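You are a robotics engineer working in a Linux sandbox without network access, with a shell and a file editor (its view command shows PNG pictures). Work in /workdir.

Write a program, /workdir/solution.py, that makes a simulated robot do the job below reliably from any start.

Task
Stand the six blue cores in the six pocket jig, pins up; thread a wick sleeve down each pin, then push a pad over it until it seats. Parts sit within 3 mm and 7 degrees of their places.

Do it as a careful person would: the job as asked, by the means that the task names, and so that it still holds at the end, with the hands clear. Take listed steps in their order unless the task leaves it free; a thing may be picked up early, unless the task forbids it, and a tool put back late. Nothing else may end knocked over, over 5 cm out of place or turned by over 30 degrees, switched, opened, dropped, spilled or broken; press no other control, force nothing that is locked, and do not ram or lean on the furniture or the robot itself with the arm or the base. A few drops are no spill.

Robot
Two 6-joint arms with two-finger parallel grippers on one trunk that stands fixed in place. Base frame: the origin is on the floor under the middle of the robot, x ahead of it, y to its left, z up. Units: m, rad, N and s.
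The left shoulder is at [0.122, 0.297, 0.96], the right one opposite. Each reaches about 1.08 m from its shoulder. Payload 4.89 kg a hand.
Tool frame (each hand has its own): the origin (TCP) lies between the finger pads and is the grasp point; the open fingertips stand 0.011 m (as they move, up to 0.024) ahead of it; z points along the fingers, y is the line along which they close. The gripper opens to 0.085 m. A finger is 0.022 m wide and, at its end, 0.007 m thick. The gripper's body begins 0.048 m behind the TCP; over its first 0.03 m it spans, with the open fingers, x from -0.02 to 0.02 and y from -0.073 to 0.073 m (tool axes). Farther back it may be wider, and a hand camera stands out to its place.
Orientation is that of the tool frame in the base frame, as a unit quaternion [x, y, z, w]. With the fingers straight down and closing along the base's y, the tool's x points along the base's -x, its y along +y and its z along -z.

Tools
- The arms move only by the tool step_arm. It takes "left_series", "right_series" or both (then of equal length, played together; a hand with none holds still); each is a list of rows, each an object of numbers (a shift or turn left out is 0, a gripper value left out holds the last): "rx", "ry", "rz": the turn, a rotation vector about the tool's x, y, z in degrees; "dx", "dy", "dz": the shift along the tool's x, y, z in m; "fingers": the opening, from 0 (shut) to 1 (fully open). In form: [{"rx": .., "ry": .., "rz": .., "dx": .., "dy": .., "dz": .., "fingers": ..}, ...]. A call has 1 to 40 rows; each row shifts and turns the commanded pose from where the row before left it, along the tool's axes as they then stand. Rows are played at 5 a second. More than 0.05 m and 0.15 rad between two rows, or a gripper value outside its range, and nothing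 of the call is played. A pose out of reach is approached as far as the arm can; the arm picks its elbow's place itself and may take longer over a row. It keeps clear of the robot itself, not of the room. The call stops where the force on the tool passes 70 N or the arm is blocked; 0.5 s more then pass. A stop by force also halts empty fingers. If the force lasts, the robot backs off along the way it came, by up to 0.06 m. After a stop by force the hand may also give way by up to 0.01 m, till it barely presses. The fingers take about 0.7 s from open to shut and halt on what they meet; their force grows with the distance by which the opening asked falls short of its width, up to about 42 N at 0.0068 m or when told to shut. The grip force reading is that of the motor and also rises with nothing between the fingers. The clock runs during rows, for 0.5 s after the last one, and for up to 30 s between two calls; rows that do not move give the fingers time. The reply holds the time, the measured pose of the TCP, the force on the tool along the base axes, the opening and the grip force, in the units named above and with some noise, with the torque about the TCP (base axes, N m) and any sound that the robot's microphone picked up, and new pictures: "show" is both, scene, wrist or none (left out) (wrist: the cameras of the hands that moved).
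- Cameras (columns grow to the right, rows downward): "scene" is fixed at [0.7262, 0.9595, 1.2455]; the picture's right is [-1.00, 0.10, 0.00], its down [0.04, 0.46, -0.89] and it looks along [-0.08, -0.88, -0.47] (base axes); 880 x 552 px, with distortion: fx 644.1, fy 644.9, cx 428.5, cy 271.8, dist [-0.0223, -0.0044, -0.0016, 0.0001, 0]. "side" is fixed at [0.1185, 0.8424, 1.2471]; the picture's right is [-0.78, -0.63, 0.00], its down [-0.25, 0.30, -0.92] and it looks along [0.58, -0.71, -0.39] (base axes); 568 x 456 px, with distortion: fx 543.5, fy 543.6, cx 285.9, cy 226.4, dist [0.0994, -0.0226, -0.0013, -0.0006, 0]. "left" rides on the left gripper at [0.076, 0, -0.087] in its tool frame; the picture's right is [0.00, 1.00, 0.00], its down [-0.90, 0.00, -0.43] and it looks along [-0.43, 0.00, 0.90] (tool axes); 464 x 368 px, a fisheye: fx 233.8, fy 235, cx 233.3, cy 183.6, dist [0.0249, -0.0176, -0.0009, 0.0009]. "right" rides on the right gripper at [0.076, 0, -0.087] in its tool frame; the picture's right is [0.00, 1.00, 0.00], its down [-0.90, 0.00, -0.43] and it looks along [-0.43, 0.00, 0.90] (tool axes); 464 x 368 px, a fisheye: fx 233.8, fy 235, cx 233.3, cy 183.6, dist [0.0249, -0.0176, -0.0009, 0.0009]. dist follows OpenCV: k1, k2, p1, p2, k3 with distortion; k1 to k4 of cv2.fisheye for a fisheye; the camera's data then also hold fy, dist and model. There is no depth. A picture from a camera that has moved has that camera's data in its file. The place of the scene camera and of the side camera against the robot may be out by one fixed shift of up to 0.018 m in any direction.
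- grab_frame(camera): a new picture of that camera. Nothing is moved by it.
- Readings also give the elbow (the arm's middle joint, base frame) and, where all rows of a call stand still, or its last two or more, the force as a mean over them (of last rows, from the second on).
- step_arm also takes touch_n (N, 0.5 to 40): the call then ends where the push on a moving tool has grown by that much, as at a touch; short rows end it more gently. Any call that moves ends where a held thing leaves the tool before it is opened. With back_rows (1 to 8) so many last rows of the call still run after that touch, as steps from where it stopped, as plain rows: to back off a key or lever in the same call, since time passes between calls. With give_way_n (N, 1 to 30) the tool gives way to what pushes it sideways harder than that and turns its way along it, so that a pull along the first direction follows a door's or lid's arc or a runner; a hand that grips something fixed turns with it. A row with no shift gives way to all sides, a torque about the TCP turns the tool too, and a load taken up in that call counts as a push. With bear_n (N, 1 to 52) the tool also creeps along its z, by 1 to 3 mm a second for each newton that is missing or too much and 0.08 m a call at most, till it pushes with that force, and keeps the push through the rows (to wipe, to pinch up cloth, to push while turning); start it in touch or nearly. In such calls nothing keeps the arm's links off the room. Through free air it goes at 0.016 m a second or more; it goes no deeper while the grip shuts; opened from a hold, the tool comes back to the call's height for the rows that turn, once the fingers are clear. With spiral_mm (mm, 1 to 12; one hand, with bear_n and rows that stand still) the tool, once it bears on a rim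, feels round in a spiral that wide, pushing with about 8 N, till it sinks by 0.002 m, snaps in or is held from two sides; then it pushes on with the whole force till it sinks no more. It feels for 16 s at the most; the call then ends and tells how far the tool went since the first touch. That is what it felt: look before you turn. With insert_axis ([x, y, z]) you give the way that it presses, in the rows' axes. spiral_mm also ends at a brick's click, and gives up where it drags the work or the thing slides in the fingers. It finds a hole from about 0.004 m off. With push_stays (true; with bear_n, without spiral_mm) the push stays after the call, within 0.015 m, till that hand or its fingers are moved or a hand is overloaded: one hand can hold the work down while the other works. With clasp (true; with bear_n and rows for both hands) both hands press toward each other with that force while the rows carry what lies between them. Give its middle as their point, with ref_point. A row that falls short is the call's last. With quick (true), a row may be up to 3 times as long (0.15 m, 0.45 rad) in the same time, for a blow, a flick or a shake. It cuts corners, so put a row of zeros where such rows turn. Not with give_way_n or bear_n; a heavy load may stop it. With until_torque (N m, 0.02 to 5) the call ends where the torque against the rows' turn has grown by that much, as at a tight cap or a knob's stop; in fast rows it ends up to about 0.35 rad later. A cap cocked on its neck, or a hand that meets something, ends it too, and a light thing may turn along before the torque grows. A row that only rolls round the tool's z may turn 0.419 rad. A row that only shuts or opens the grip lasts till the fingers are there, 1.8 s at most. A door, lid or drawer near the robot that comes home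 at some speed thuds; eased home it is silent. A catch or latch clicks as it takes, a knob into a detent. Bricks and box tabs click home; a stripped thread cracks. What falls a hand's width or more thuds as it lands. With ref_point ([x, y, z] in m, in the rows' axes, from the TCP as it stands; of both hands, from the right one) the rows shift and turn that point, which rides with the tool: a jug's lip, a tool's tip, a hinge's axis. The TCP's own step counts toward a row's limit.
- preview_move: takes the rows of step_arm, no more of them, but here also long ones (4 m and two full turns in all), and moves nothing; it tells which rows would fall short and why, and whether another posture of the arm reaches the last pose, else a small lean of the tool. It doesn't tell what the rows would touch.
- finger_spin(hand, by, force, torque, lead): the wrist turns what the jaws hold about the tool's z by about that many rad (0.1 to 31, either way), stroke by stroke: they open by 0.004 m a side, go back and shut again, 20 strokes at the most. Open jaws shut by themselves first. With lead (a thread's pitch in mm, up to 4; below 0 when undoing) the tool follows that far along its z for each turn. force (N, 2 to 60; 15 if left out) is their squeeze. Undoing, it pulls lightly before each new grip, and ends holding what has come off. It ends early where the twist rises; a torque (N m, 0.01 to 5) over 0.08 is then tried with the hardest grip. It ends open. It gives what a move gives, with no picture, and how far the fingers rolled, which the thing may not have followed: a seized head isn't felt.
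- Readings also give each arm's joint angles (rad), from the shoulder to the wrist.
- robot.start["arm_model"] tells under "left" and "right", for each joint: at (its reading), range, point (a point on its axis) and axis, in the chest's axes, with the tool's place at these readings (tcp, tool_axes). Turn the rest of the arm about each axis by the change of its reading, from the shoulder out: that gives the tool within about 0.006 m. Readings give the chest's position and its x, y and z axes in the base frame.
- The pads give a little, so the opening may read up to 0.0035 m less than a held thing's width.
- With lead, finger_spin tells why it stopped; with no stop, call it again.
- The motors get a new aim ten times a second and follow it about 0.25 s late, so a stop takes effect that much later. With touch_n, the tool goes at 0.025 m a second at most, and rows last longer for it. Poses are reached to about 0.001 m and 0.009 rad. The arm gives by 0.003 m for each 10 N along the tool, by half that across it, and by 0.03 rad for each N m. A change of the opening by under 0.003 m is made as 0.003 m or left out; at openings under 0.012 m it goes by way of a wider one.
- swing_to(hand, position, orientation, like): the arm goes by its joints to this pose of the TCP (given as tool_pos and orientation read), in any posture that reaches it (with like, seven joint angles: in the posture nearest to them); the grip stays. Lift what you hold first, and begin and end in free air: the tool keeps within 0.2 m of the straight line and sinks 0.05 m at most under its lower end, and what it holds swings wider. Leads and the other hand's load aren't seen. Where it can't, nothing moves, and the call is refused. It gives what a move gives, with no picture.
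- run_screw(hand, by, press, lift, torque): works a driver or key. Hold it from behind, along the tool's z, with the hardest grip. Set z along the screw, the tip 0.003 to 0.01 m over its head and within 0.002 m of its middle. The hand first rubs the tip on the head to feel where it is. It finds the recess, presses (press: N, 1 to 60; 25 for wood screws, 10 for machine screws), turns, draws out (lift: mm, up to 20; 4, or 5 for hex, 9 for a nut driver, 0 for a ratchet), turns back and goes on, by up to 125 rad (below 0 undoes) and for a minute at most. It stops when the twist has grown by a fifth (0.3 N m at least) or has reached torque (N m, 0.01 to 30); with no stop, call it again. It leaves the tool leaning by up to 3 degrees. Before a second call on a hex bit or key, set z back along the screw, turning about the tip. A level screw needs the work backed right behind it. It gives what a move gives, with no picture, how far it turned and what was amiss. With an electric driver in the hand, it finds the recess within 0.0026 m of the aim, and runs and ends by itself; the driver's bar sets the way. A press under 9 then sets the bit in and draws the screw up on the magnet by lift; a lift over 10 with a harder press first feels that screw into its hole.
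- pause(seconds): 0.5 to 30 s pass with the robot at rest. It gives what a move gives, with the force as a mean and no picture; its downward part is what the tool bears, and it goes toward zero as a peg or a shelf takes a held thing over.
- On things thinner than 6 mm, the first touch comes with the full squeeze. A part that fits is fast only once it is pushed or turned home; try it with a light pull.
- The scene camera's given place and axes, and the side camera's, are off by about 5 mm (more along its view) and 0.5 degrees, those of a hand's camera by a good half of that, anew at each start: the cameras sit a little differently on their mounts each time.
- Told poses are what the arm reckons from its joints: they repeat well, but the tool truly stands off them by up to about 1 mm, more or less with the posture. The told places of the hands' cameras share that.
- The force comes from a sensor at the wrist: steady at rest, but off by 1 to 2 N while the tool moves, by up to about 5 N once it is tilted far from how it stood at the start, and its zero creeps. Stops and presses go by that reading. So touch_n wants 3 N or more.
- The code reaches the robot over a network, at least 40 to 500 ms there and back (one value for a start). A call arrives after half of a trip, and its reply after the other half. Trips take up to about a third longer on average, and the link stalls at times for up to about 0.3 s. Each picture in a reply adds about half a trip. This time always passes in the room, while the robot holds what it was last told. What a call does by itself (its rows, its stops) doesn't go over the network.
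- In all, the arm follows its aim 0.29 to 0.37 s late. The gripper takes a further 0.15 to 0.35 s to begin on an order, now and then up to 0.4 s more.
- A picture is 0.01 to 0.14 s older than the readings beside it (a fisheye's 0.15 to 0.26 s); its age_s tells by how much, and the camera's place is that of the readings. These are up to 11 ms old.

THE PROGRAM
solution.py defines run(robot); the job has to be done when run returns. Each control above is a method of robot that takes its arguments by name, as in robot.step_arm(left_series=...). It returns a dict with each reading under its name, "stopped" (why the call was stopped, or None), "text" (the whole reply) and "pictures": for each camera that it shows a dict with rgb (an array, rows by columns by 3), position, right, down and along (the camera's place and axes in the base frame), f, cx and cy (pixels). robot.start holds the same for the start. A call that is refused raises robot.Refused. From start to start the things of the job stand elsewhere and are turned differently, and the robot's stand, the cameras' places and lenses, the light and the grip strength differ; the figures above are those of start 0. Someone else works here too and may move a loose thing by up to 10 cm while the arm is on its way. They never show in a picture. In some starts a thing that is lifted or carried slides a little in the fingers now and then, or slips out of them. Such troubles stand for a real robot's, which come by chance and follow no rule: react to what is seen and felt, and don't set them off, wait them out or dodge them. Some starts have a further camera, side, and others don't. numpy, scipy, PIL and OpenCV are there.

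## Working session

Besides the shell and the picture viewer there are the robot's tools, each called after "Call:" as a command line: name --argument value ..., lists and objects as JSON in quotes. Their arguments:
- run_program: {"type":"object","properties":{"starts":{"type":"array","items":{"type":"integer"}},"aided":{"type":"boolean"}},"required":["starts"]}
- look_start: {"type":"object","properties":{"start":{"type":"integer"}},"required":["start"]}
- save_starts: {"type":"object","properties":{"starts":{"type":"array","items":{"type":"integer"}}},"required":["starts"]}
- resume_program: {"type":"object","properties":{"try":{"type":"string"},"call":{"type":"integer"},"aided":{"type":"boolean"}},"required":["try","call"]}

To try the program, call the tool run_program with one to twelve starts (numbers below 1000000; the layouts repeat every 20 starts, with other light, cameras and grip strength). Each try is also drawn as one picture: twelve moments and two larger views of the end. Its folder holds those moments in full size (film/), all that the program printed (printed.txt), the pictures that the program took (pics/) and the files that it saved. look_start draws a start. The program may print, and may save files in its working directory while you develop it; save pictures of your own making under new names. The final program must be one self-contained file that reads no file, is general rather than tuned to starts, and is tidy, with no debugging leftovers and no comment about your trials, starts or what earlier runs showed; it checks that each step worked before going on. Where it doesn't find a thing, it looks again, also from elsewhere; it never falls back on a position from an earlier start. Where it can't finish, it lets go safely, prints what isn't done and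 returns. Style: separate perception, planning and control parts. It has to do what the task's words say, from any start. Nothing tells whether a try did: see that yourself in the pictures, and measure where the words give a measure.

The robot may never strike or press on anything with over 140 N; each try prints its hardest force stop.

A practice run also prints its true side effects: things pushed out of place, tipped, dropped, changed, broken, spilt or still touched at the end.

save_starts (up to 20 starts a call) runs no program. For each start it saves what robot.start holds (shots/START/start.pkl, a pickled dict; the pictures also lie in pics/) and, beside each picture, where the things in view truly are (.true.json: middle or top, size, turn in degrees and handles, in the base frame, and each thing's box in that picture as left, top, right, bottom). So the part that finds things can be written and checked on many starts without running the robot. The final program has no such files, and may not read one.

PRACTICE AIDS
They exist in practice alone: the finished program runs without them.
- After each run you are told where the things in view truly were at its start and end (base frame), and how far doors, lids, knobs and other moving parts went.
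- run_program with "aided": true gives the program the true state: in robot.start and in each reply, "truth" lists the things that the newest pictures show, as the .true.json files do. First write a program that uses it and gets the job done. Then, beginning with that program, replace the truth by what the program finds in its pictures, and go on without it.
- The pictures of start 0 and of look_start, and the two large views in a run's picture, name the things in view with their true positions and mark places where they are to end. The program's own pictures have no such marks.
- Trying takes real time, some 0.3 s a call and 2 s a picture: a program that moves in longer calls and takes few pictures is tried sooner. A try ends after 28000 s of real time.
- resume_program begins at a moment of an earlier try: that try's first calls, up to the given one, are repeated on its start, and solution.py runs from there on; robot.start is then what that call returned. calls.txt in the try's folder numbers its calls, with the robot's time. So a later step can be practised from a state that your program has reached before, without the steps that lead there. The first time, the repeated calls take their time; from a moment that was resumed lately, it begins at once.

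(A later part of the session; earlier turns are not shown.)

```bash
cd /workdir; cat src/34_plan.py src/50_arm.py
```

```text
class World:
    """What is known of the bench: the jig, the holders, the loose parts and what stands in the pockets."""

    def __init__(self):
        self.jig = None
        self.loose, self.holders = [], {}
        self.stacks = [[] for _ in range(POCKETS)]

    @property
    def bench(self):
        """The jig's frame, down on the bench."""
        return shifted(self.jig, -POCKET_HEIGHT * Z)

    def pocket(self, index):
        return self.jig @ make_pose(pocket_offsets()[index] * X)

    def placed(self, kind, index):
        return Part(kind, shifted(self.pocket(index), kind.seat * Z))

    def parts(self, kind):
        """The loose parts of one kind, from left to right."""
        return sorted((part for part in self.loose if part.kind is kind), key=lambda part: -part.middle[1])

    def wanted(self, kind):
        """How many parts of this kind are not in place yet."""
        return sum(len(stack) <= LAYERS.index(kind) for stack in self.stacks)

    def waiting(self, kind):
        """The pockets in which a part of this kind comes next."""
        return [index for index, stack in enumerate(self.stacks) if len(stack) == LAYERS.index(kind)]

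    def furniture(self):
        return [(self.bench, (xs[0], ys[0], -0.1), (xs[1], ys[1], top)) for xs, ys, top in FURNITURE.values()]

    def seated(self):
        return [box for stack in self.stacks for part in stack for box in part.boxes]

    def fixtures(self):
        xs, ys = BENCH_TOP
        boxes = [(self.bench, (xs[0], ys[0], -0.1), (xs[1], ys[1], 0)), *self.furniture()]
        for part in [Part(POCKET, self.pocket(index)) for index in range(POCKETS)] + list(self.holders.values()):
            boxes += part.boxes
        return boxes

    def obstacles(self, without=(), filled=False):
        """All that the arms keep off but for some parts; 'filled' foresees a jig with everything in it."""
        stacks = [[self.placed(kind, index) for kind in LAYERS] for index in range(POCKETS)] if filled else self.stacks
        parts = [part for part in itertools.chain(self.loose, *stacks) if part not in without]
        return Obstacles([(np.eye(4), *TRUNK), *self.fixtures(), *(box for part in parts for box in part.boxes)])

    def transit_obstacles(self):
        """What the arms keep off on their ways: all that is known, and the layer in which unseen parts may lie."""
        if self.jig is None:
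            return Obstacles([(np.eye(4), *TRUNK), (np.eye(4), *UNSEEN_BENCH)])
        xs, ys = BENCH_TOP
        boxes = [(self.bench, (xs[0], ys[0], -0.1), (xs[1], ys[1], LOOSE_LAYER)), *self.fixtures(), *self.seated()]
        return Obstacles([(np.eye(4), *TRUNK), *boxes, *(box for part in self.loose for box in part.boxes)])

    def floor_under(self, point):
        """Height of what a thing lying there rests on."""
        tops = [self.bench[2, 3]]
        for frame, low, high in self.fixtures():
            local = apply(inverse(frame), point)[:2]
            if (local > low[:2]).all() and (local < high[:2]).all():
                tops.append(frame[2, 3] + high[2])
        return max(tops)


HOVER, RETREAT = 40 * MM, 45 * MM
RELEASE_OPENING = {CORE: 35 * MM, SLEEVE: 16 * MM, PAD: 35 * MM}
ENTRY_HEIGHT = {CORE: 14 * MM, SLEEVE: 74 * MM, PAD: 72 * MM}      # of a part's foot over the rim, before it goes down
HALF_TURN = make_pose(0, turn(Z * np.pi))
SKEWS = np.radians(sorted(itertools.product((0, 10, -10), [0], (0, 10, -10, 20, -20)), key=np.linalg.norm))


@dataclass
class Grasp:
    """A way to take a loose part: with which hand, where the tool stands in the part's frame, how wide it opens.

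    In a tight place the tool may come askew, by a turn about its own axes; the closing jaws then square the part.
    """
    hand: str
    part: Part
    tool: np.ndarray
    width: float
    opening: float
    skew: tuple = (0.0, 0.0, 0.0)

    @property
    def pose(self):
        pivot = apply(inverse(self.tool), self.part.kind.length / 2 * Z)
        return self.part.pose @ self.tool @ make_pose(pivot, turn(self.skew)) @ make_pose(-pivot)


@dataclass
class Transfer:
    """A grasp, the part's pose in the hand, and where it is let go: in a pocket, or on the bench if that is None."""
    grasp: Grasp
    held: np.ndarray
    goal: np.ndarray
    pocket: int = None


def slanted_grip(kind, degrees, camera_high, lying):
    """The tool in a part's frame: it comes from the +y side, at that angle to the part's axis.

    The fingertips hold the part low, clear of what it lies on and of a core's flange. Once the part
    stands, the camera is over the tool's axis or under it.
    """
    sine, cosine = np.sin(np.radians(degrees)), np.cos(np.radians(degrees))
    if kind is CORE:
        lowest, height = -5.5, min(20, 36 - 11.55 * cosine / sine - 11 * sine)
    elif kind is PAD:
        lowest, height = -6.5, 15 - 5.4 * cosine
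    else:
        lowest, height = -2.0, 11 - 5 * cosine if lying else 11 + 8 * sine
    tips = np.array([0, lowest + 11 * abs(cosine) if lying else 0, height]) * MM
    along = -cosine * Z - sine * Y
    across = (sine * Z - cosine * Y) * (1 if camera_high else -1)
    return make_pose(tips - fingertip(kind.width) * along, np.column_stack([across, np.cross(along, across), along]))


def grip_frames(part):
    """Frames, in the part's own, that serve as well: +y up if it lies, +z up if it stands."""
    ends = [np.eye(4)]
    if part.kind is not CORE:
        ends.append(make_pose(part.kind.length * Z, turn(Y * np.pi)))
    if part.kind is SLEEVE:
        first = signed_angle(part.pose[:3, 1], -X if part.upright else Z, part.pose[:3, 2])
        rolls = np.radians((0, 20, -20, 45, -45, 90, -90) if part.upright else [0])
        frames = [make_pose(0, turn(Z * (first + roll))) @ end for roll in rolls for end in ends]
    else:
        frames = [side @ end for side in (np.eye(4), HALF_TURN) for end in ends]
    return [frame for frame in frames if (part.pose @ frame)[2, 2 if part.upright else 1] > 0]


def seating_grips(part):
    """Grips from which a part can be put in its place, the best first: the frame gripped, and the tool in it."""
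    if part.upright:
        leans = (0, 10, 20) if part.kind is SLEEVE else (20, 30, 10, 40)
    else:
        leans = (45, 50, 40, 55, 35)
    cameras = (False,) if part.upright and part.kind is SLEEVE else (False, True)
    for lean, camera_high, frame in itertools.product(leans, cameras, grip_frames(part)):
        yield frame, slanted_grip(part.kind, lean, camera_high, not part.upright)


def shifting_grips(part):
    """Grips that only serve to lay a part elsewhere, the steepest first: the tool in the part's frame, and the width."""
    crosswise = make_pose(PAD.length / 2 * Z, turn(Y * np.pi / 2)) @ make_pose(-PAD.length / 2 * Z)
    ways = [(np.eye(4), part.kind.width)]
    if part.kind is PAD and not part.upright:
        ways.append((crosswise, PAD.length))
    leans = (0, 15, 30) if part.upright else (90, 80, 100, 70, 110, 60, 120, 50, 130, 42, 138)
    rises, asides = {CORE: ((0, 2), [0]), SLEEVE: ([0], [0]), PAD: ((0, 2.5, 5), (0, 5, -5))}[part.kind]
    frame, (up, along) = grip_frames(part)[0], (Z, 0 * Y) if part.upright else (Y, Z)
    for rise, aside, lean, (way, width), camera_high in itertools.product(rises, asides, leans, ways, (False, True)):
        tool = slanted_grip(part.kind, lean, camera_high, not part.upright)
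        yield frame @ way @ shifted(tool, (rise * up + aside * along) * MM), width


def release_height(kind, tool):
    """Height of a part's foot over the pocket's rim at which a tool, standing so in its frame, lets go."""
    if kind is not CORE:
        return kind.seat + 3.2 * MM
    lowest_corner = apply(tool, fingertip(kind.width) * Z)[2] - FINGER_WIDTH / 2 * abs(tool[2, 0])
    return -min(7 * MM, lowest_corner - 2.5 * MM)


class Planner:
    """Chooses hands, grips and poses that the arms can reach without touching anything."""

    # The gap at each open finger and the least room round the hand, from ample to tight.
    MARGINS = np.array([(5, 1.8), (3.5, 1.2), (2.5, 0.4)]) * MM

    def __init__(self, world, kinematics):
        self.world, self.kinematics = world, kinematics
        self.failed, self.bodies = [], {}

    def body(self, hand, opening):
        key = hand, round(opening / MM)
        if key not in self.bodies:
            self.bodies[key] = Body(self.kinematics[hand], opening)
        return self.bodies[key]

    def hands_for(self, point):
        """The hands, that on the point's side first."""
        return HANDS if point[1] > 0.02 else HANDS[::-1]

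    def has_failed(self, pose):
        gaps = (pose_gap(pose, other) for other in self.failed)
        return any(distance < 8 * MM and angle < 0.06 for distance, angle in gaps)

    def can_grasp(self, grasp, obstacles, room):
        poses = [shifted(grasp.pose, height * Z) for height in (0, HOVER, 0.3 * HOVER)]
        return self.body(grasp.hand, grasp.opening).passes(poses, obstacles, room) and not self.has_failed(grasp.pose)

    def seat_for(self, hand, kind, tool, pockets, obstacles):
        """A pocket and the pose in it for a frame held with the tool standing so in it; None if there is none."""
        body, height = self.body(hand, RELEASE_OPENING[kind]), release_height(kind, tool)
        yaws = (0, 20, -20, 45, -45) if kind is SLEEVE else (0,)
        for yaw, index in itertools.product(yaws, pockets):
            goal = self.world.pocket(index) @ make_pose(height * Z, turn(Z * np.radians(yaw)))
            pose = goal @ tool
            poses = [pose, shifted(pose, (ENTRY_HEIGHT[kind] - height) * Z), shifted(pose, -RETREAT * pose[:3, 2])]
            if body.passes(poses, obstacles, 0.5 * MM) and not self.has_failed(pose):
                return index, goal
        return None

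    def seating(self, part, pockets, obstacles):
        """A transfer that puts the part in its place, in the farthest of the pockets that will do; or None."""
        pockets = sorted(pockets, key=lambda index: -np.linalg.norm(self.world.pocket(index)[:3, 3] - part.middle))
        options, seats = list(itertools.product(self.MARGINS, self.hands_for(part.middle), seating_grips(part))), {}
        if part.kind is PAD:      # a pad creeps in its light hold, and only a camera over it sees by how much
            options.sort(key=lambda option: option[-1][1][2, 0] < 0)
        for (gap, room), hand, (frame, tool) in options:
            grasp, key = Grasp(hand, part, frame @ tool, part.kind.width, part.kind.width + 2 * gap), (hand, tool.tobytes())
            if seats.get(key, True) and self.can_grasp(grasp, obstacles, room):
                seats[key] = self.seat_for(hand, part.kind, tool, pockets, obstacles)
                if seats[key]:
                    index, goal = seats[key]
                    side = inverse(frame) if part.kind is CORE else np.eye(4)
                    return Transfer(grasp, inverse(tool) @ side, goal @ side, index)
        return None

    def free_spots(self, near, obstacles):
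        """Places on the bench before the jig with room all round, the nearest first."""
        spots = apply(self.world.bench, grid(np.array([-0.05, 0.11, 0]), X, Y, 0.4, 0.06, 0.02).reshape(-1, 3))
        room = obstacles.distances(spots + 5 * MM * Z)
        room = np.where((obstacles.middles[:, 2] + obstacles.halves[:, 2] > spots[0, 2] + MM)[:, None], room, 1).min(axis=0)
        chosen = []
        for index in np.argsort(np.linalg.norm(spots - near, axis=1) - 4 * np.minimum(room, 0.07)):
            if room[index] > 0.035 and all(np.linalg.norm(spots[index] - spot) > 0.05 for spot in chosen):
                chosen.append(spots[index])
        return chosen

    def shifting(self, part, pockets):
        """A transfer that lays the part where, and turned so that, it can be seated in one of the pockets; or None."""
        kind, obstacles, others = part.kind, self.world.obstacles(), self.world.obstacles([part])
        pitch = 0 if part.upright else FLAT_ATTITUDES[kind][0][0]
        frame, grips = grip_frames(part)[0], list(shifting_grips(part))
        for skew, (gap, room) in itertools.product(SKEWS if kind is PAD else SKEWS[:1], self.MARGINS):
            spread = 2 * gap + np.tan(np.abs(skew)) @ [FINGER_WIDTH / 2, 0, FINGER_WIDTH]
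            grasps = [Grasp(hand, part, tool, width, width + spread, skew)
                      for hand in self.hands_for(part.middle) for tool, width in grips]
            grasps = [grasp for grasp in grasps if self.can_grasp(grasp, obstacles, room)]
            for spot in self.free_spots(part.middle, others) if grasps else ():
                for yaw in (-90, -60, -120, -30, -150, 90, 60, 120, 30, 150, 0, 180):
                    rotation = turn(Z * np.radians(yaw)) @ turn(X * np.radians(pitch))
                    laid = Part(kind, resting_pose(kind, rotation, kind.length / 2 * Z, spot, spot[2]) @ inverse(frame))
                    grasp = next((grasp for grasp in grasps
                                  if self.can_grasp(replace(grasp, part=laid, skew=SKEWS[0]), others, room)), None)
                    if grasp and self.seating(laid, pockets, self.world.obstacles([part], filled=kind is PAD)):
                        return Transfer(grasp, inverse(grasp.tool), laid.pose)
        return None

    def next_transfer(self, kind):
        """The next move for parts of this kind: one into its place if any allows it, else one to a better spot."""
        parts, pockets, obstacles = self.world.parts(kind), self.world.waiting(kind), self.world.obstacles()
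        transfers = itertools.chain((self.seating(part, pockets, obstacles) for part in parts),
                                    (self.shifting(part, pockets) for part in parts))
        return next(filter(None, transfers), None)

    def hemmed_in(self, pad):
        """Whether a pad lies so that no hand could take it to its place once the jig is filled."""
        return self.seating(pad, range(POCKETS), self.world.obstacles(self.world.parts(PAD), filled=True)) is None

    def over_pocket(self, index, height, opening, yaw_sets, hands):
        """A hand and its poses, with the fingertips round a pocket's pin at that height, for one of the sets of yaws."""
        pocket, obstacles = self.world.pocket(index), self.world.obstacles(sum(self.world.stacks, []))
        facing = pocket[:3, :3] @ turn(-Z * np.pi / 2)
        for tilt, hand, yaws in itertools.product((0, -8, -16), hands, yaw_sets):
            turns = [facing @ turn(Y * np.radians(tilt)) @ tool_pose(0, yaw)[:3, :3] for yaw in yaws]
            poses = [make_pose(apply(pocket, height * Z) - fingertip(opening) * axes[:, 2], axes) for axes in turns]
            ends = [shifted(pose, rise * Z) for pose in poses for rise in (-10 * MM, HOVER)]
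            if self.body(hand, opening).passes(ends, obstacles, MM):
                return hand, poses
        return None

    def viewpoints(self, hand, opening, poses):
        """Those of the poses that the hand can take with room to spare."""
        body, obstacles = self.body(hand, opening), self.world.transit_obstacles()
        return (pose for pose in poses if body.clearance(pose, obstacles, 0.012) >= 0.012)


# ======================================================================================
# Control
# ======================================================================================

class Trouble(Exception):
    """A step did not go as planned."""


class Surprise(Trouble):
    """The bench is not as it was thought to be, at least about this spot."""

    def __init__(self, message, spot=None):
        super().__init__(message)
        self.spot = spot


class NoWay(Trouble):
    """No clear path leads to a pose."""


class Slip(Trouble):
    """The robot stopped because what it held seemed to leave the fingers."""


class Link:
    """The robot and its latest readings."""

    def __init__(self, robot):
        self.robot, self.readings = robot, dict(robot.start)

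    def step(self, **arguments):
        try:
            reply = self.robot.step_arm(**arguments)
        except self.robot.Refused as refusal:
            raise Trouble(f"the robot refused a move: {refusal}") from refusal
        self.readings.update(reply)
        trace_call(arguments, reply)
        return reply


def row_between(before, after):
    step = inverse(before) @ after
    values = np.round([*step[:3, 3], *np.degrees(turn_vector(step[:3, :3]))], 6)
    return dict(zip(("dx", "dy", "dz", "rx", "ry", "rz"), map(float, values)))


class Arm:
    """One arm: its readings, its camera, its motions and the part that it holds."""

    FULL_OPENING = 0.085
    ROWS_A_CALL = 40

    def __init__(self, link, name):
        self.link, self.name, self.load = link, name, None
        self.kinematics = Kinematics(link.readings, name)
        told = View(link.readings["pictures"][name], Mount(np.eye(4)), self.opening).told
        self.mount = Mount(inverse(self.pose) @ told)

    def reading(self, key):
        return self.link.readings[f"{self.name}_{key}"]

    @property
    def pose(self):
        return make_pose(self.reading("tool_pos"), Rotation.from_quat(self.reading("orientation")).as_matrix())

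    @property
    def opening(self):
        return max(0.0, self.reading("width"))

    def play(self, poses, opening=None, still=0, look=False, **options):
        """Run through the poses, one a row, and return why the robot stopped early, if it did.

        The fingers close on the way, but open only on arrival.
        """
        opens_at = None if opening is None else 0 if opening < self.opening else len(poses)
        poses = poses + [poses[-1] if poses else self.pose] * still
        for end in reversed(range(len(poses), 0, -self.ROWS_A_CALL)):
            first = max(0, end - self.ROWS_A_CALL)
            rows = list(map(row_between, [self.pose] + poses[first:end], poses[first:end]))
            if opens_at in range(first, end):
                rows[opens_at - first]["fingers"] = float(np.clip(opening / self.FULL_OPENING, 0, 1))
            if look and end == len(poses):
                options["show"] = "wrist"
            reply = self.link.step(**{f"{self.name}_series": rows}, **options)
            if reply["stopped"] or "out of reach" in reply["text"]:
                return reply["stopped"] or "out of reach"
        return None

    def follow(self, poses, **options):
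        """Run through the poses and make sure that the last one is reached."""
        goal = poses[-1] if poses else self.pose
        for _ in range(2):
            stopped = self.play(poses, **options)
            if stopped and "left the tool" in stopped:
                raise Slip(f"the {self.name} hand lost its hold")
            if stopped:
                raise Surprise(f"the {self.name} arm stopped: {stopped}")
            distance, angle = pose_gap(self.pose, goal)
            if distance < 6 * MM and angle < 0.04:
                return
            trace("  short", distance * 1000, angle)
            poses = straight(self.pose, goal, 0.01)
        raise Trouble(f"the {self.name} arm fell short by {distance / MM:.0f} mm")

    def shift(self, shift, **options):
        self.follow(straight(self.pose, shifted(self.pose, shift), 0.015), **options)

    def lower(self, goal, force, step=4 * MM):
        """Line up over the goal and come down on it until the tool meets that force; returns the height left."""
        over = shifted(goal, (self.pose - goal)[2, 3] * Z)
        self.play(straight(self.pose, over, step, 0.03) + [over] + straight(over, goal, step), touch_n=force)
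        return (self.pose - goal)[2, 3]

    def grip(self, opening):
        """Drive the fingers to an opening and return the one that they reach."""
        for _ in range(2):
            if not self.play([], opening=opening, still=1):
                break
        return self.opening

    def view(self):
        """The picture that came with the latest reply."""
        trace_view(self)
        return View(self.link.readings["pictures"][self.name], self.mount, self.opening)

    def look(self):
        self.play([], still=1, look=True)
        return self.view()


class Mover:
    """Takes either hand to a pose along a clear path, with the other hand out of the way."""

    PARKED = {"left": tool_pose([0.45, 0.62, 1.05]), "right": tool_pose([0.45, -0.62, 1.05])}

    def __init__(self, robot, world):
        link = Link(robot)
        self.arms = {hand: Arm(link, hand) for hand in HANDS}
        self.world, self.active = world, HANDS[0]

    @property
    def hands(self):
        """Both hands, the one at work first."""
        return sorted(HANDS, key=lambda hand: hand != self.active)

    def path(self, hand, goal, opening=None):
        arm = self.arms[hand]
        body = Body(arm.kinematics, min(arm.opening, arm.opening if opening is None else opening), arm.load, reserve=0.3)
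        path = plan_path(body, arm.pose, goal, self.world.transit_obstacles())
        if path is None:
            raise NoWay(f"the {hand} arm has no clear way")
        return path

    def park(self, hand):
        if pose_gap(self.arms[hand].pose, self.PARKED[hand])[0] > 0.02:
            self.arms[hand].follow(self.path(hand, self.PARKED[hand]))

    def go(self, hand, goal, opening=None, look=False):
        """Take a hand to a pose; with 'look', return the picture from there."""
        path, arm = self.path(hand, goal, opening), self.arms[hand]
        self.park(next(other for other in HANDS if other != hand))
        self.active = hand
        arm.follow(path, opening=opening, still=2 if look else 1, look=look)
        return arm.view() if look else None
```

```bash
cd /workdir; cat src/60_scout.py src/62_handler.py
```

```text
class Scout:
    """Takes the hand cameras to where they see well, and keeps the world up to date from their pictures."""

    # Ways to look, each a list of alternatives: the tool's yaw and tilt in degrees.
    ABOVE, SLANTED = [(0, 10), (0, 0), (0, -10), (0, -20)], [(0, -32)]
    FROM_RIGHT, FROM_LEFT = ([(70 * side, 0), (70 * side, -10), (55 * side, -10), (40 * side, -15)] for side in (1, -1))
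    ROUND = [[(yaw, -15), (yaw, 0), (0.7 * yaw, -15), (0.7 * yaw, -30), (0.4 * yaw, -30)] for yaw in (70, 0, -70)]
    STATIONS = {"left": (-0.03, 0.15, 0.33), "right": (-0.2, -0.38, -0.54)}      # along the jig's row

    def __init__(self, world, planner, mover):
        self.world, self.planner, self.mover = world, planner, mover
        self.surveys = 0

    def look_at(self, point, distances, angles, lead, hands=None):
        """A picture of the point from the first of these viewpoints that a hand can get to, or None."""
        for hand in hands or self.mover.hands:
            arm = self.mover.arms[hand]
            poses = look_poses(arm.mount, point, distances, angles, lead)
            for pose in itertools.islice(self.planner.viewpoints(hand, arm.opening, poses), 3):
                with suppress(NoWay):
                    return self.mover.go(hand, pose, look=True)
        return None

    def look_round(self, point, distances, hands=None):
        views = (self.look_at(point, distances, angles, 0.2, hands) for angles in self.ROUND)
        return [view for view in views if view]

    def scan(self, hand, angles):
        """Pictures of one hand's side of the bench."""
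        spots = (apply(self.world.bench, [along, 0.04, 0]) for along in self.STATIONS[hand])
        views = (self.look_at(spot, (0.27, 0.3, 0.33, 0.36), angles, 0.08, [hand]) for spot in spots)
        return [view for view in views if view]

    def orient(self):
        """Find the jig, calibrate both cameras on it and take stock of the bench."""
        trace_tag("first")
        self.world.jig = None
        places = ((0.66, 0.22), (0.66, 0.0), (0.66, 0.4), (0.54, 0.1), (0.78, 0.1))
        sightings = (find_jig(self.mover.go("left", tool_pose([x, y, 1.02], 0, -20), look=True)) for x, y in places)
        self.world.jig = next((jig for jig in sightings if jig is not None), None)
        if self.world.jig is None:
            raise Trouble("the jig is nowhere to be seen")
        views, jigs = [], []
        for hand, along in (("left", 0.0), ("right", -0.06)):
            trace_tag("cal")
            middle = apply(self.world.jig, along * X)
            seen = [self.look_at(middle, (0.18, 0.2, 0.23, 0.26, 0.3), angles, 0.08, [hand])
                    for angles in (self.FROM_RIGHT, self.ABOVE, self.SLANTED, self.FROM_LEFT)]
            seen = [view for view in seen if view]
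            jigs.append(calibrate(seen, self.world.jig) if len(seen) > 1 else None)
            if jigs[-1] is None:
                raise Trouble(f"the {hand} camera could not make out the jig")
            self.world.jig = jigs[-1]
            trace_tag("scan")
            views += seen + self.scan(hand, self.ABOVE)
        mean = np.mean(jigs, axis=0)
        self.world.jig = jig_pose(mean[:3, 3], np.arctan2(mean[1, 0], mean[0, 0]))
        self.take_stock(views)

    def survey(self, spot=None):
        """Look over the whole bench again, each time from elsewhere, and closely about a spot."""
        views, angles = [], (self.ABOVE, self.FROM_RIGHT, self.FROM_LEFT)[self.surveys % 3]
        self.surveys += 1
        trace_tag("search")
        if spot is not None:
            views += self.look_round(np.array([*spot[:2], self.world.bench[2, 3]]), (0.2, 0.23, 0.27))
        for hand in self.mover.hands:
            views += self.scan(hand, angles + self.ABOVE)
        self.take_stock(views)

    def take_stock(self, views):
        world = self.world
        overhead = Overhead(views, world.jig, world.furniture() + world.seated(), 14 * MM)
        for kind, sign in ((RACK, 1), (TRAY, -1)):
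            holder = overhead.find_holder(views, kind, sign)
            if holder:
                world.holders[kind] = holder
        world.loose = find_racked(views, world.holders[RACK]) if RACK in world.holders else []
        for kind in (CORE, PAD, SLEEVE):
            lacking = max(0, world.wanted(kind) - len(world.parts(kind)))
            found = find_loose(kind, overhead, views, world.floor_under, world.loose) if lacking else []
            if len(found) > lacking:
                found = list(itertools.islice(filter(self.inspect, found[:lacking + 6]), lacking))
            world.loose += found
        for part in world.loose:
            trace("stock", part.kind.name, apply(inverse(world.bench), part.middle) * 1000)

    def inspect(self, part, hands=None):
        """Measure a loose part and its neighbours from close by; returns whether it is there."""
        trace_tag("inspect", part.kind.name)
        views = self.look_round(part.middle, (0.15, 0.17, 0.2, 0.24), hands or self.planner.hands_for(part.middle))
        for other in {part, *(other for other in self.world.loose if np.linalg.norm(other.middle - part.middle) < 0.065)}:
            near = best_views(views, other.middle)
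            if other is part or (len(near) == len(self.ROUND) and not other.inspected):
                pose, support = fit_closely(other, near, self.world.floor_under(other.middle)) if near else (None, 0)
                trace("  inspect", other.kind.name, other is part, len(near), support, pose is not None and truth_off(other.kind, pose), TRACE.get("fit"))
                if support > CLEAR_FIT:
                    other.pose, other.inspected = pose, True
        return part.inspected

    def confirm(self, part, view):
        """Check from over a part that it still lies there, and refine its place."""
        pose, support = refit(part, [view], 2.5 * MM)
        trace("  confirm", support, (pose - part.pose)[:3, 3] * 1000, truth_off(part.kind, pose))
        if support < FAINT_FIT or pose_gap(pose, part.pose)[0] > 2.2 * MM:
            part.inspected = False
            raise Trouble(f"a {part.kind.name} seems to have moved")
        part.pose = pose

    def pocket_shift(self, view, index):
        """By how much a pocket, or the pin in it, is off its believed place in this very picture."""
        layers, believed = [len(stack) for stack in self.world.stacks], self.world.pocket(index)
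        jig, support = locate_jig(view, self.world.jig, layers)
        pocket = jig @ inverse(self.world.jig) @ believed
        trace("  jig", support, (pocket - believed)[:3, 3] * 1000)
        if layers[index]:
            pocket, support = locate_pin(view, pocket, layers[index])
            trace("  pin", support, (pocket - believed)[:3, 3] * 1000)
        return (pocket - believed)[:3, 3]

    def find_seated(self, kind, index):
        """The part of this kind that stands in a pocket, as seen from the front; None if there is none."""
        trace_tag("seated", kind.name, index)
        pocket, views, part = self.world.pocket(index), [], None
        for yaw in (0, 35, -35):
            view = self.look_at(apply(pocket, 30 * MM * Z), (0.12, 0.15, 0.18), [(yaw, -48), (yaw, -40), (yaw, -30)], 0.3)
            if view is None:
                continue
            views.append(view)
            if kind is SLEEVE:
                evidence, even, sure = np.mean([sleeve_share(view, pocket) for view in views]), 0.5, 0.65
                pose = self.world.placed(kind, index).pose
            else:
                (pose, evidence), even, sure = fit_seated(kind, views, pocket), 0.36, 0.4
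            trace("  seated", kind.name, index, evidence, (pose - self.world.placed(kind, index).pose)[:3, 3] * 1000, truth_off(kind, pose))
            part = Part(kind, pose) if evidence > even else None
            if evidence > sure:
                break
        if not views:
            raise Trouble(f"pocket {index + 1} cannot be seen")
        return part

    def pad_yaw(self, index, pad):
        """By how much the pad on a pin is turned against its pocket; None if that cannot be made out."""
        trace_tag("yaw", index)
        pocket = self.world.pocket(index)
        for yaw in (0, 40):
            view = self.look_at(apply(pad.pose, PAD.length * Z), (0.14, 0.16, 0.19), [(yaw, -20), (yaw, -10), (yaw, -30)], 0.25)
            angle = pad_yaw(view, pocket, (pad.pose - pocket)[2, 3]) if view else None
            trace("  yaw", angle and np.degrees(angle), truth_off(PAD, pad.pose))
            if angle is not None:
                return angle
        return None


class Handler:
    """Takes parts, carries them and puts them down or in place, and checks each of these steps."""

    NUDGES = np.array([(0, 0, 0), (0, 0, 0), (0, 1.5, 0), (0, -1.5, 0), (1.5, 0, 0), (-1.5, 0, 0)]) * MM
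    ENTERED = {CORE: -2 * MM, SLEEVE: 52 * MM, PAD: 56.5 * MM}      # a foot below this height has found its way in
    THREADED = 54 * MM
    FELT = 0.35        # N of grip force

    def __init__(self, world, planner, mover, scout):
        self.world, self.planner, self.mover, self.scout = world, planner, mover, scout

    def transfer(self, transfer):
        """Carry out a transfer. If that fails with the part in the hand, the part is laid down again."""
        grasp, arm = transfer.grasp, self.mover.arms[transfer.grasp.hand]
        kind = grasp.part.kind
        trace("transfer", kind.name, grasp.hand, transfer.pocket, apply(inverse(self.world.bench), grasp.part.middle) * 1000, "tool z", grasp.pose[:3, 2], "x", grasp.pose[:3, 0], grasp.width * 1000, grasp.opening * 1000, np.degrees(grasp.skew))
        try:
            self.take(arm, transfer)
            if transfer.pocket is None:
                self.lay(arm, transfer.goal, grasp.opening)
            else:
                self.seat(arm, transfer)
        except Trouble:
            if arm.load:
                self.planner.failed.append(grasp.pose)
                self.put_back(arm, transfer)
            raise
        if transfer.pocket is not None:
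            self.settle(kind, transfer.pocket)

    def take(self, arm, transfer):
        grasp, part = transfer.grasp, transfer.grasp.part
        trace_tag("hover", part.kind.name)
        self.scout.confirm(part, self.mover.go(arm.name, shifted(grasp.pose, HOVER * Z), grasp.opening, look=True))
        left = arm.lower(grasp.pose, 6, 3 * MM)
        trace("  down", (arm.pose - grasp.pose)[:3, 3] * 1000)
        if left > 3 * MM or not self.close_on(arm, grasp):
            self.planner.failed.append(grasp.pose)
            part.inspected = False
            arm.grip(grasp.opening)
            arm.shift((HOVER - left) * Z)
            raise Trouble(f"the fingers did not get a good hold of a {part.kind.name}")
        self.world.loose.remove(part)
        arm.load = Part(part.kind, shifted(transfer.held, (grasp.pose - arm.pose)[:3, 3] @ arm.pose[:3, :3] * [1, 0, 1]))
        trace_tag("lifted", part.kind.name)
        over = shifted(arm.pose, HOVER * Z)
        if arm.play(straight(arm.pose, over, 0.012)):
            self.check_hold(arm)
            arm.follow(straight(arm.pose, over, 0.012))
        if part.kind is PAD:
            self.check_hold(arm)

    def close_on(self, arm, grasp):
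        """Shut the fingers on a part. A pad is held so lightly that its bore stays round."""
        if grasp.part.kind is not PAD:
            return abs(arm.grip(0.0) - grasp.width + 0.4 * MM) < 1.4 * MM
        asked = aim = grasp.width - 2 * MM
        for _ in range(3):
            miss = arm.grip(asked) - aim
            trace("  pad width", asked * 1000, arm.opening * 1000)
            if -1.7 * MM < miss < 1.2 * MM:
                return True
            asked -= 0.7 * miss
            arm.grip(grasp.opening)
        return False

    def check_hold(self, arm, view=None):
        """Measure how the part sits in the fingers and return whether it showed well; raises if it is gone."""
        load = arm.load
        if arm.opening > load.kind.width / 3:
            pose, support = measure_held(view or arm.look(), load)
            trace("  held", TRACE["held"], (pose - load.pose)[:3, 3] * 1000, arm.opening * 1000, truth_off(load.kind, arm.pose @ pose))
            if support > FAINT_FIT:
                load.pose = pose
            if support > CLEAR_FIT or load.kind is not PAD or self.feels_pad(arm):
                return support > FAINT_FIT
        arm.load = None
        raise Surprise(f"a {load.kind.name} has slipped out of the {arm.name} hand", arm.pose[:3, 3])

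    def feels_pad(self, arm):
        """Whether a pad bears on the fingers, at least once they have closed a little more."""
        if arm.reading("gripper_force") < self.FELT:
            arm.grip(PAD.width - 6 * MM)
            trace("  squeeze", arm.opening * 1000, arm.reading("gripper_force"))
        return arm.reading("gripper_force") > self.FELT

    def carry(self, arm, pose):
        """Bring the held part to a pose and return a picture from there, in which its hold has been checked."""
        for _ in range(4):
            try:
                view = self.mover.go(arm.name, pose @ inverse(arm.load.pose), look=True)
            except Slip:
                self.check_hold(arm)
            else:
                self.check_hold(arm, view)
                return view
        raise Trouble(f"the {arm.load.kind.name} does not stay still in the fingers")

    def lay(self, arm, goal, opening):
        trace_tag("lay", arm.load.kind.name)
        self.carry(arm, shifted(goal, HOVER * Z))
        left = arm.lower(goal @ inverse(arm.load.pose), 4, 3 * MM)
        trace("  laid", left * 1000)
        if left > 8 * MM:
            raise Trouble(f"the {arm.load.kind.name} met something on its way down")
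        self.let_go(arm, opening)

    def let_go(self, arm, opening):
        self.world.loose.append(Part(arm.load.kind, arm.pose @ arm.load.pose))
        arm.grip(opening)
        arm.load = None
        arm.shift(HOVER * Z)

    def put_back(self, arm, transfer):
        """Lay the held part where it came from, or else on a free spot, or else on what is under it."""
        grasp = transfer.grasp
        origin = grasp.part.pose @ grasp.tool @ transfer.held
        spots = self.planner.free_spots(grasp.part.middle, self.world.obstacles())[:2]
        floor = np.array([*grasp.part.middle[:2], self.world.floor_under(grasp.part.middle)])
        for goal in [origin] + [shifted(origin, spot - floor) for spot in spots]:
            try:
                return self.lay(arm, goal, grasp.opening)
            except Trouble:
                if not arm.load:
                    raise
        arm.lower(shifted(arm.pose, (self.world.bench - arm.pose)[2, 3] * Z), 4)
        self.let_go(arm, grasp.opening)

    def seat(self, arm, transfer):
        """Put the held part in its pocket or over its pin, and draw the hand back.

        A part that slips out right over its place may well have fallen into it, so that counts as letting go.
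        """
        kind, index = arm.load.kind, transfer.pocket
        try:
            self.guide_in(arm, transfer)
        except Surprise:
            if arm.load or pose_gap(arm.pose @ transfer.held, transfer.goal)[0] > 0.06:
                raise
        arm.grip(RELEASE_OPENING[kind])
        arm.load = None
        self.world.stacks[index].append(self.world.placed(kind, index))
        arm.shift(-RETREAT * arm.pose[:3, 2])

    def guide_in(self, arm, transfer):
        """Line the held part up by sight and lower it; where it meets an edge, lift it and try a little aside."""
        kind, index = arm.load.kind, transfer.pocket
        pocket = self.world.pocket(index)
        entry = shifted(transfer.goal, (ENTRY_HEIGHT[kind] - (transfer.goal - pocket)[2, 3]) * Z)
        for nudge in self.NUDGES:
            trace_tag("entry", kind.name, index)
            view = self.carry(arm, entry)
            shift = self.scout.pocket_shift(view.behind(arm.load), index) + pocket[:3, :3] @ nudge
            if self.insert(arm, shifted(transfer.goal, shift), pocket[2, 3] + shift[2]):
                return
        raise Trouble(f"a {kind.name} did not go into pocket {index + 1}")

    def insert(self, arm, goal, rim):
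        """Lower the held part towards its goal; returns whether it has found its way in."""
        load = arm.load
        if load.kind is PAD:
            trace_tag("threaded")
            arm.lower(shifted(goal, (rim + self.THREADED - goal[2, 3]) * Z) @ inverse(load.pose), 3, 3 * MM)
            if not self.check_hold(arm) or (arm.pose @ load.pose)[2, 3] - rim > self.ENTERED[PAD]:
                return False
        arm.lower(goal @ inverse(load.pose), 8 if load.kind is CORE else 3, 3 * MM)
        trace("  insert", (arm.pose @ load.pose - goal)[:3, 3] * 1000, arm.reading("ft_force"), arm.opening * 1000)
        return (arm.pose @ load.pose)[2, 3] - rim < self.ENTERED[load.kind]

    def settle(self, kind, index, pressed=False):
        """Make sure that the top part of a pocket sits in its place; square it and push it home as needed."""
        stack, seat = self.world.stacks[index], self.world.placed(kind, index)
        for _ in range(5):
            if kind is PAD:
                stack[-1] = Part(kind, shifted(seat.pose, PAD.length * Z))
            part = self.scout.find_seated(kind, index)
            if part is None:
                stack.pop()
                raise Surprise(f"the {kind.name} is missing from pocket {index + 1}", seat.middle)
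            height = (part.pose - seat.pose)[2, 3]
            stack[-1] = Part(kind, shifted(seat.pose, height * Z))
            yaw = self.scout.pad_yaw(index, part) if kind is PAD else 0.0
            if yaw is None or abs(yaw) > np.radians(3) or (kind is PAD and height > 6 * MM):
                self.square(index, height, yaw)
                pressed = False
            elif (height < 1.8 * MM and (pressed or kind is not PAD)) or self.press(kind, index):
                stack[-1] = replace(seat, inspected=True)
                return
        raise Trouble(f"the {kind.name} in pocket {index + 1} does not sit right")

    def square(self, index, height, yaw):
        """Take a pad on its pin lightly by its flats, turn it square and bring it down to its seat."""
        opening = 36 * MM if yaw is None or height > 6 * MM else 26 * MM
        yaw_sets = [(side + np.degrees(yaw or 0.0), side) for side in (90, -90)]
        tips = PAD.seat + height + PAD.length - 12 * MM
        way = self.planner.over_pocket(index, tips, opening, yaw_sets, self.mover.hands)
        if way is None:
            raise Trouble(f"no hand reaches the pad in pocket {index + 1}")
        hand, (turned, square) = way
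        arm, lean = self.mover.arms[hand], np.arccos(-square[2, 2])
        self.mover.go(hand, shifted(turned, HOVER * Z), opening)
        left = arm.lower(turned, 4)
        if left < 6 * MM:
            arm.grip(16.5 * MM * np.cos(lean) + 12 * MM * np.sin(lean))
            trace("  square", left * 1000, np.degrees(lean), arm.opening * 1000)
            arm.play(straight(arm.pose, square, 0.01, 0.08))
            if height > 6 * MM:
                arm.lower(shifted(square, (3 * MM - height) * Z), 4, 2 * MM)
            arm.grip(26 * MM)
        arm.follow(straight(arm.pose, shifted(arm.pose, ((turned - arm.pose)[2, 3] + HOVER) * Z), 0.015))

    def press(self, kind, index):
        """Push a core or pad home with the fingertips on either side of the pin; returns whether it stopped at its seat."""
        opening, top = 8 * MM, kind.seat + (PAD.length if kind is PAD else FLANGE.high[2])
        way = self.planner.over_pocket(index, top, opening, [(0,), (180,)], self.mover.hands)
        if way is None:
            raise Trouble(f"no hand reaches pocket {index + 1}")
        hand, (home,) = way
        arm, pin_top = self.mover.arms[hand], CORE.seat + CORE.length
        home = shifted(home, FINGER_WIDTH / 2.6 * abs(home[2, 0]) * Z)
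        over = shifted(home, (pin_top - top + 15 * MM) * Z)
        self.mover.go(hand, over, opening)
        arm.lower(shifted(home, 5 * MM * Z), 5)
        arm.lower(shifted(home, -18 * MM * Z), 16 if kind is PAD else 8, MM)
        left = (arm.pose - home)[2, 3]
        trace("  press", left * 1000, arm.reading("ft_force"), arm.opening * 1000)
        arm.follow(straight(arm.pose, over, 0.012))
        return abs(left) < 2.5 * MM
```

```bash
cd /workdir; cat src/70_job.py dev/exp_job.py dev/build.py dev/ed.py dev/data.py
```

```text
# ======================================================================================
# The job
# ======================================================================================

class Job:
    """Cores, then sleeves, then pads; a step that fails is followed by a fresh look and another try."""

    PATIENCE = 14      # steps in a row that may pass without another part in place

    def __init__(self, robot):
        self.world = World()
        self.mover = Mover(robot, self.world)
        self.planner = Planner(self.world, {hand: arm.kinematics for hand, arm in self.mover.arms.items()})
        self.scout = Scout(self.world, self.planner, self.mover)
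        self.handler = Handler(self.world, self.planner, self.mover, self.scout)
        self.surprise = None

    def attempt(self, step, *arguments):
        """Run a step and return whether it worked."""
        try:
            step(*arguments)
        except Trouble as trouble:
            print(f"Setback: {trouble}.")
            trace("SETBACK", trouble)
            if isinstance(trouble, Surprise):
                self.surprise = trouble
            return False
        return True

    def catch_up(self):
        """Look the bench over again if a step has met with a surprise."""
        surprise, self.surprise = self.surprise, None
        if surprise:
            self.scout.survey(surprise.spot)

    def inspect(self, part, hand=None):
        hands = sorted(self.planner.hands_for(part.middle), key=lambda other: other != hand)
        if not self.scout.inspect(part, hands):
            raise Surprise(f"a {part.kind.name} is not where it was seen", part.middle)

    def free_pads(self):
        """Lay pads that the filled jig would hem in on open bench, while it is still empty."""
        self.catch_up()
        for pad in filter(self.planner.hemmed_in, self.world.parts(PAD)):
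            if not pad.inspected:
                self.inspect(pad)
            transfer = self.planner.hemmed_in(pad) and self.planner.shifting(pad, range(POCKETS))
            if transfer:
                self.handler.transfer(transfer)

    def advance(self, kind):
        """Take the next step towards another part of this kind in its place."""
        self.catch_up()
        transfer = self.planner.next_transfer(kind)
        doubtful = [part for part in self.world.parts(kind) if not part.inspected]
        if transfer and transfer.grasp.part.inspected:
            self.handler.transfer(transfer)
        elif transfer:
            self.inspect(transfer.grasp.part, transfer.grasp.hand)
        elif doubtful:
            self.inspect(doubtful[0])
        else:
            self.planner.failed.clear()
            raise Surprise(f"no {kind.name} is within reach")

    def fill(self, kind):
        idle = 0
        while self.world.waiting(kind) and idle < self.PATIENCE:
            wanted = self.world.wanted(kind)
            self.attempt(self.advance, kind)
            idle = 0 if self.world.wanted(kind) < wanted else idle + 1

    def review(self):
        """Look at every finished pocket once more, and put right what is not."""
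        for index, stack in enumerate(self.world.stacks):
            if len(stack) == len(LAYERS):
                self.attempt(self.handler.settle, PAD, index, stack[-1].inspected)

    def undone(self):
        """What is not done, in words."""
        for number, stack in enumerate(self.world.stacks, 1):
            lacking = [kind.name for kind in LAYERS[len(stack):]]
            if lacking:
                yield f"pocket {number} has no {', no '.join(lacking)}"
            elif not stack[-1].inspected:
                yield f"the pad in pocket {number} is not seated"

    def run(self):
        if any(self.attempt(self.scout.orient) for _ in range(3)):
            any(self.attempt(self.free_pads) for _ in range(4))
            for _ in range(2):
                for kind in LAYERS:
                    self.fill(kind)
                self.review()
                if not any(self.undone()):
                    break
        for hand in self.mover.hands:
            self.attempt(self.mover.park, hand)
        undone = "; ".join(self.undone())
        print(f"Not done: {undone}." if undone else "All six cores stand in the jig, each with its sleeve and pad.")


def run(robot):
    Job(robot).run()
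def run(robot):
    import pickle, traceback, time
    TRACE['file'] = open('trace.txt', 'w')
    job = Job(robot)
    step = job.mover.arms['left'].link.step
    def snap():
        W = job.world
        return dict(jig=W.jig, loose=[(p.kind.name, p.pose, p.inspected) for p in W.loose], holders=[(p.kind.name, p.pose) for p in W.holders.values()],
                    stacks=[[(p.kind.name, p.pose, p.inspected) for p in s] for s in W.stacks], load={h: a.load and (a.load.kind.name, a.load.pose.copy()) for h, a in job.mover.arms.items()}, active=job.mover.active)
    states = {}
    def logged(**k):
        states[TRACE['count']] = snap()
        return step(**k)
    job.mover.arms['left'].link.step = logged
    try:
        job.run()
    except Exception:
        trace('CRASH', traceback.format_exc())
        print(traceback.format_exc()[-600:])
    finally:
        trace('END cpu', time.process_time(), 'pictures', len(TRACE['views']))
        pickle.dump(dict(views=TRACE['views'], states=states, start={k: v for k, v in robot.start.items() if k != 'truth'},
                         cal={h: (a.mount.nominal, a.mount.correction, job.world.jig) for h, a in job.mover.arms.items()}), open('log.pkl', 'wb'))
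import glob,sys
parts=sorted(glob.glob('/workdir/src/*.py'))
txt=''.join(open(p).read() for p in parts)
import re
open('/workdir/dev/lib.py','w').write(txt)
if len(sys.argv)>1:
    txt+='\n\n'+open(sys.argv[1]).read()
open('/workdir/solution.py','w').write(txt)
def sub(p,a,b):
    p='/workdir/src/'+p;s=open(p).read(); assert s.count(a)==1,(p,a,s.count(a)); open(p,'w').write(s.replace(a,b))
import pickle,sys,glob,json
sys.path.insert(0,'/workdir/dev')
from lib import *
def survey_dir(n):
    return sorted(glob.glob('/workdir/runs/00[789]_start%d'%n))[-1]
def load(path,cal=True):
    d=pickle.load(open(path+'/log.pkl','rb'))
    M={}
    for h,(nom,cor,J) in d['cal'].items():
        M[h]=Mount(nom,cor if cal else np.eye(4),cal)
    V=[]
    for t,h,tag,pic,op,truth in d['views']:
        v=View(pic,M[h],op);v.tag=tag;v.hand=h;v.time=t;v.truth=truth;V.append(v)
    return V,M,{h:c[2] for h,c in d['cal'].items()}
def truth0(n):
    out={}
    for f in glob.glob('/workdir/shots/%d/**/*.true.json'%n,recursive=True):
        t=json.load(open(f))
        for o in (t if isinstance(t,list) else t['things']):
            out[(o['name'],tuple(o.get('centre',o.get('top'))))]=o
    return list(out.values())
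def bgr(v): return np.clip(v.rgb[...,::-1],0,255).astype(np.uint8).copy()
import lib,copy
lib.trace=lambda *a:None
def recal(path):
    V,M,J=load(path,False);J2={}
    for h in HANDS:
        J2[h]=calibrate([v for v in V if v.hand==h and v.tag=='cal'],J[h]);M[h].calibrated=True
    for v in V: v._clear=None
    return V,M,J2
def overlay(v,items,centre=None,half=50,s=5):
    c=v.project(items[0][1][:3,3] if centre is None else centre);x0,y0=(np.rint(c)-half).astype(int)
    im=cv2.copyMakeBorder(bgr(v),300,300,300,300,0)[max(y0+300,0):y0+300+2*half,max(x0+300,0):x0+300+2*half]
    if im.shape[:2]!=(2*half,2*half): return np.zeros((2*half*s,2*half*s,3),np.uint8)
    im=cv2.resize(im,None,fx=s,fy=s,interpolation=cv2.INTER_CUBIC)
    for k,(solids,pose) in enumerate(items):
        p,_,_=outline(solids,v,pose)
        if len(p)==0: continue
        for q in (v.project(apply(pose,p))-[x0,y0]+0.5)*s-0.5: cv2.circle(im,tuple(np.rint(q*4).astype(int)),4,[(0,0,255),(0,255,255),(255,0,255)][k%3],-1,cv2.LINE_AA,2)
    return im
from aid import true_pose
NAME={'core':'blue core','sleeve':'long wick sleeve','pad':'bored pad'}
KIND={'core':CORE,'sleeve':SLEEVE,'pad':PAD}
def truths(v,kind): return [true_pose(o,kind.length) for o in v.truth or [] if o['name']==NAME[kind.name]]
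def nearest_true(v,kind,p):
    T=truths(v,kind)
    return min(T,key=lambda P:np.linalg.norm(Part(kind,P).middle-p)) if T else None
def free6(P,kind,s=0.005,a=0.1): return motions(Part(kind,P).middle,np.eye(3)*s,np.eye(3)*a)
```

```bash
cd /workdir; for d in runs/018_*; do echo $d $(grep -c "transfer" $d/trace.txt) $(grep -c " insert" $d/trace.txt) $(grep -c SETBACK $d/trace.txt); done; grep -h "SETBACK" runs/018_*/trace.txt | cut -d' ' -f3- | sort | uniq -c | sort -rn; sed -n 1,60p runs/018_start6/trace.txt | cut -c1-200 | tail -20; cat dev/stat_held.py dev/stat_slide.py
```

```text
runs/018_start0 22 21 3
runs/018_start11 19 20 2
runs/018_start13 23 20 19
runs/018_start14 24 17 3
runs/018_start22 19 18 0
runs/018_start25 20 23 1
runs/018_start3 22 22 0
runs/018_start6 23 24 3
runs/018_start8 18 20 16
runs/018_start9 23 19 0
     15 SETBACK no pad is within reach
      9 SETBACK a sleeve is not where it was seen
      7 SETBACK no sleeve is within reach
      5 SETBACK a pad seems to have moved
      2 SETBACK a pad is not where it was seen
      1 SETBACK the pad is missing from pocket 3
      1 SETBACK the pad is missing from pocket 1
      1 SETBACK a sleeve has slipped out of the right hand
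      1 SETBACK a sleeve has slipped out of the left hand
      1 SETBACK a pad has slipped out of the right hand
      1 SETBACK a pad did not go into pocket 3
      1 SETBACK a core seems to have moved
      1 SETBACK a core is not where it was seen
      1 SETBACK a core did not go into pocket 5
103.7 #24   inspect sleeve False 3 0.56 T:[ 1.9 -0.1  0.1] yaw -90/90 tilt 0/0 [0.1  0.11 3.6  0.07]
103.7 #24   inspect pad True 3 0.54 T:[ 1.1 -0.3 -1. ] yaw -93/88 tilt 90/89 [0.41 0.54 0.73 1.42]
123.1 #28   inspect pad True 3 0.61 T:[ 1.2 -0.4 -0.6] yaw 159/158 tilt 90/89 [0.53 0.61 1.69 1.03]
136.6 #31   inspect pad True 3 0.6 T:[-61.5  18.3  -0.6] yaw 159/117 tilt 90/89 [0.53 0.6  2.45 0.99]
156.6 #35   inspect pad True 3 0.51 T:[ 1.1  0.3 -1.2] yaw -136/44 tilt 90/90 [0.45 0.51 1.66 1.55]
156.6 #35   inspect sleeve False 3 0.54 T:[0.6 0.6 0.1] yaw -90/90 tilt 0/0 [0.45 0.51 1.66 1.55]
174.5 #39   inspect pad True 3 0.62 T:[ 0.9 -0.  -0.3] yaw -131/48 tilt 90/89 [0.56 0.62 1.04 0.73]
192.0 #43   inspect core False 3 0.51 T:[ 1.6  1.5 -1.3] yaw -101/-101 tilt 86/86 [0.4  0.51 0.7  1.36]
192.0 #43   inspect core False 3 0.52 T:[ 0.5  1.2 -1.3] yaw -92/-92 tilt 86/86 [0.41 0.52 1.53 1.31]
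192.0 #43   inspect pad True 3 0.2 T:[-159.8 -241.9   -3.6] yaw -136/174 tilt 90/90 [ 0.2   0.24 19.53  1.5 ]
207.7 #46   inspect pad True 3 0.12 T:[  31.9 -416.1   -5.9] yaw -93/0 tilt 90/0 [ 0.12  0.15 79.01 -3.16]
221.3 #49   inspect pad True 3 0.15 T:[  53.  -367.9   -5.9] yaw -93/92 tilt 90/0 [ 0.15  0.16  1.52 -1.05]
233.8 #52   inspect core False 3 0.55 T:[ 1.7  0.5 -0.8] yaw -96/-95 tilt 86/85 [0.5  0.55 0.67 0.86]
233.8 #52   inspect pad True 3 0.27 T:[-153.4 -298.3   -6.3] yaw -136/-5 tilt 90/103 [ 0.22  0.27 13.31  2.67]
233.8 #52 stock sleeve [-84.61 114.84  16.  ]
233.8 #52 stock sleeve [-51.06 114.78  16.  ]
233.8 #52 stock sleeve [-16.57 114.9   16.  ]
233.8 #52 stock sleeve [ 16.81 114.67  16.  ]
233.8 #52 stock sleeve [ 51.46 115.91  16.  ]
233.8 #52 stock sleeve [ 85.57 115.62  16.  ]
import sys,re,glob
for f in sorted(glob.glob('/workdir/runs/%s_start*/trace.txt'%sys.argv[1])):
    L=open(f).read().split('\n');kind=None
    mv={int(l.split()[0]):l for l in open(f.replace('trace','moves'))}
    print(f)
    for i,l in enumerate(L):
        if ' transfer ' in l: kind=l.split()[3];hd=' '.join(l.split()[3:6]);xz=float(re.search(r'x \[(.*?)\]',l).group(1).split()[2]);first=True
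        if kind==sys.argv[2] and ' held ' in l and 'None' not in hd:
            n=int(l.split()[1][1:]);print('  ',hd,'low ' if xz>0 else 'high','E' if ' jig ' in L[i+1] else ' ',l[l.index('#'):][:130],'F',mv[n].split('] ')[-1].split()[1] if 0 else re.findall(r'\] [\d.]+ ([-\d.]+)',mv[n]))
import sys,re,glob,numpy as np
for f in sorted(glob.glob('/workdir/runs/%s_start*/trace.txt'%sys.argv[1])):
    L=open(f).read().split('\n');out=[];cur=None
    for l in L:
        if ' transfer ' in l:
            w=l.split();cur=[w[3][0]+w[4][0]+('S' if w[5]=='None' else '')];out.append(cur)
        elif cur is not None and '  held ' in l:
            m=re.search(r'held \[(.*?)\] \[(.*?)\] ([\d.]+)',l);d=np.array(m.group(2).split(),float)
            if abs(d[2])>2: cur.append('%.0f'%d[2])
        elif cur is not None and ('slipped' in l or 'missing' in l): cur.append('X')
        elif cur is not None and 'did not go' in l: cur.append('N')
    print(f.split('/')[-2][4:],' '.join(c[0]+('('+','.join(c[1:])+')' if len(c)>1 else '') for c in out))
```

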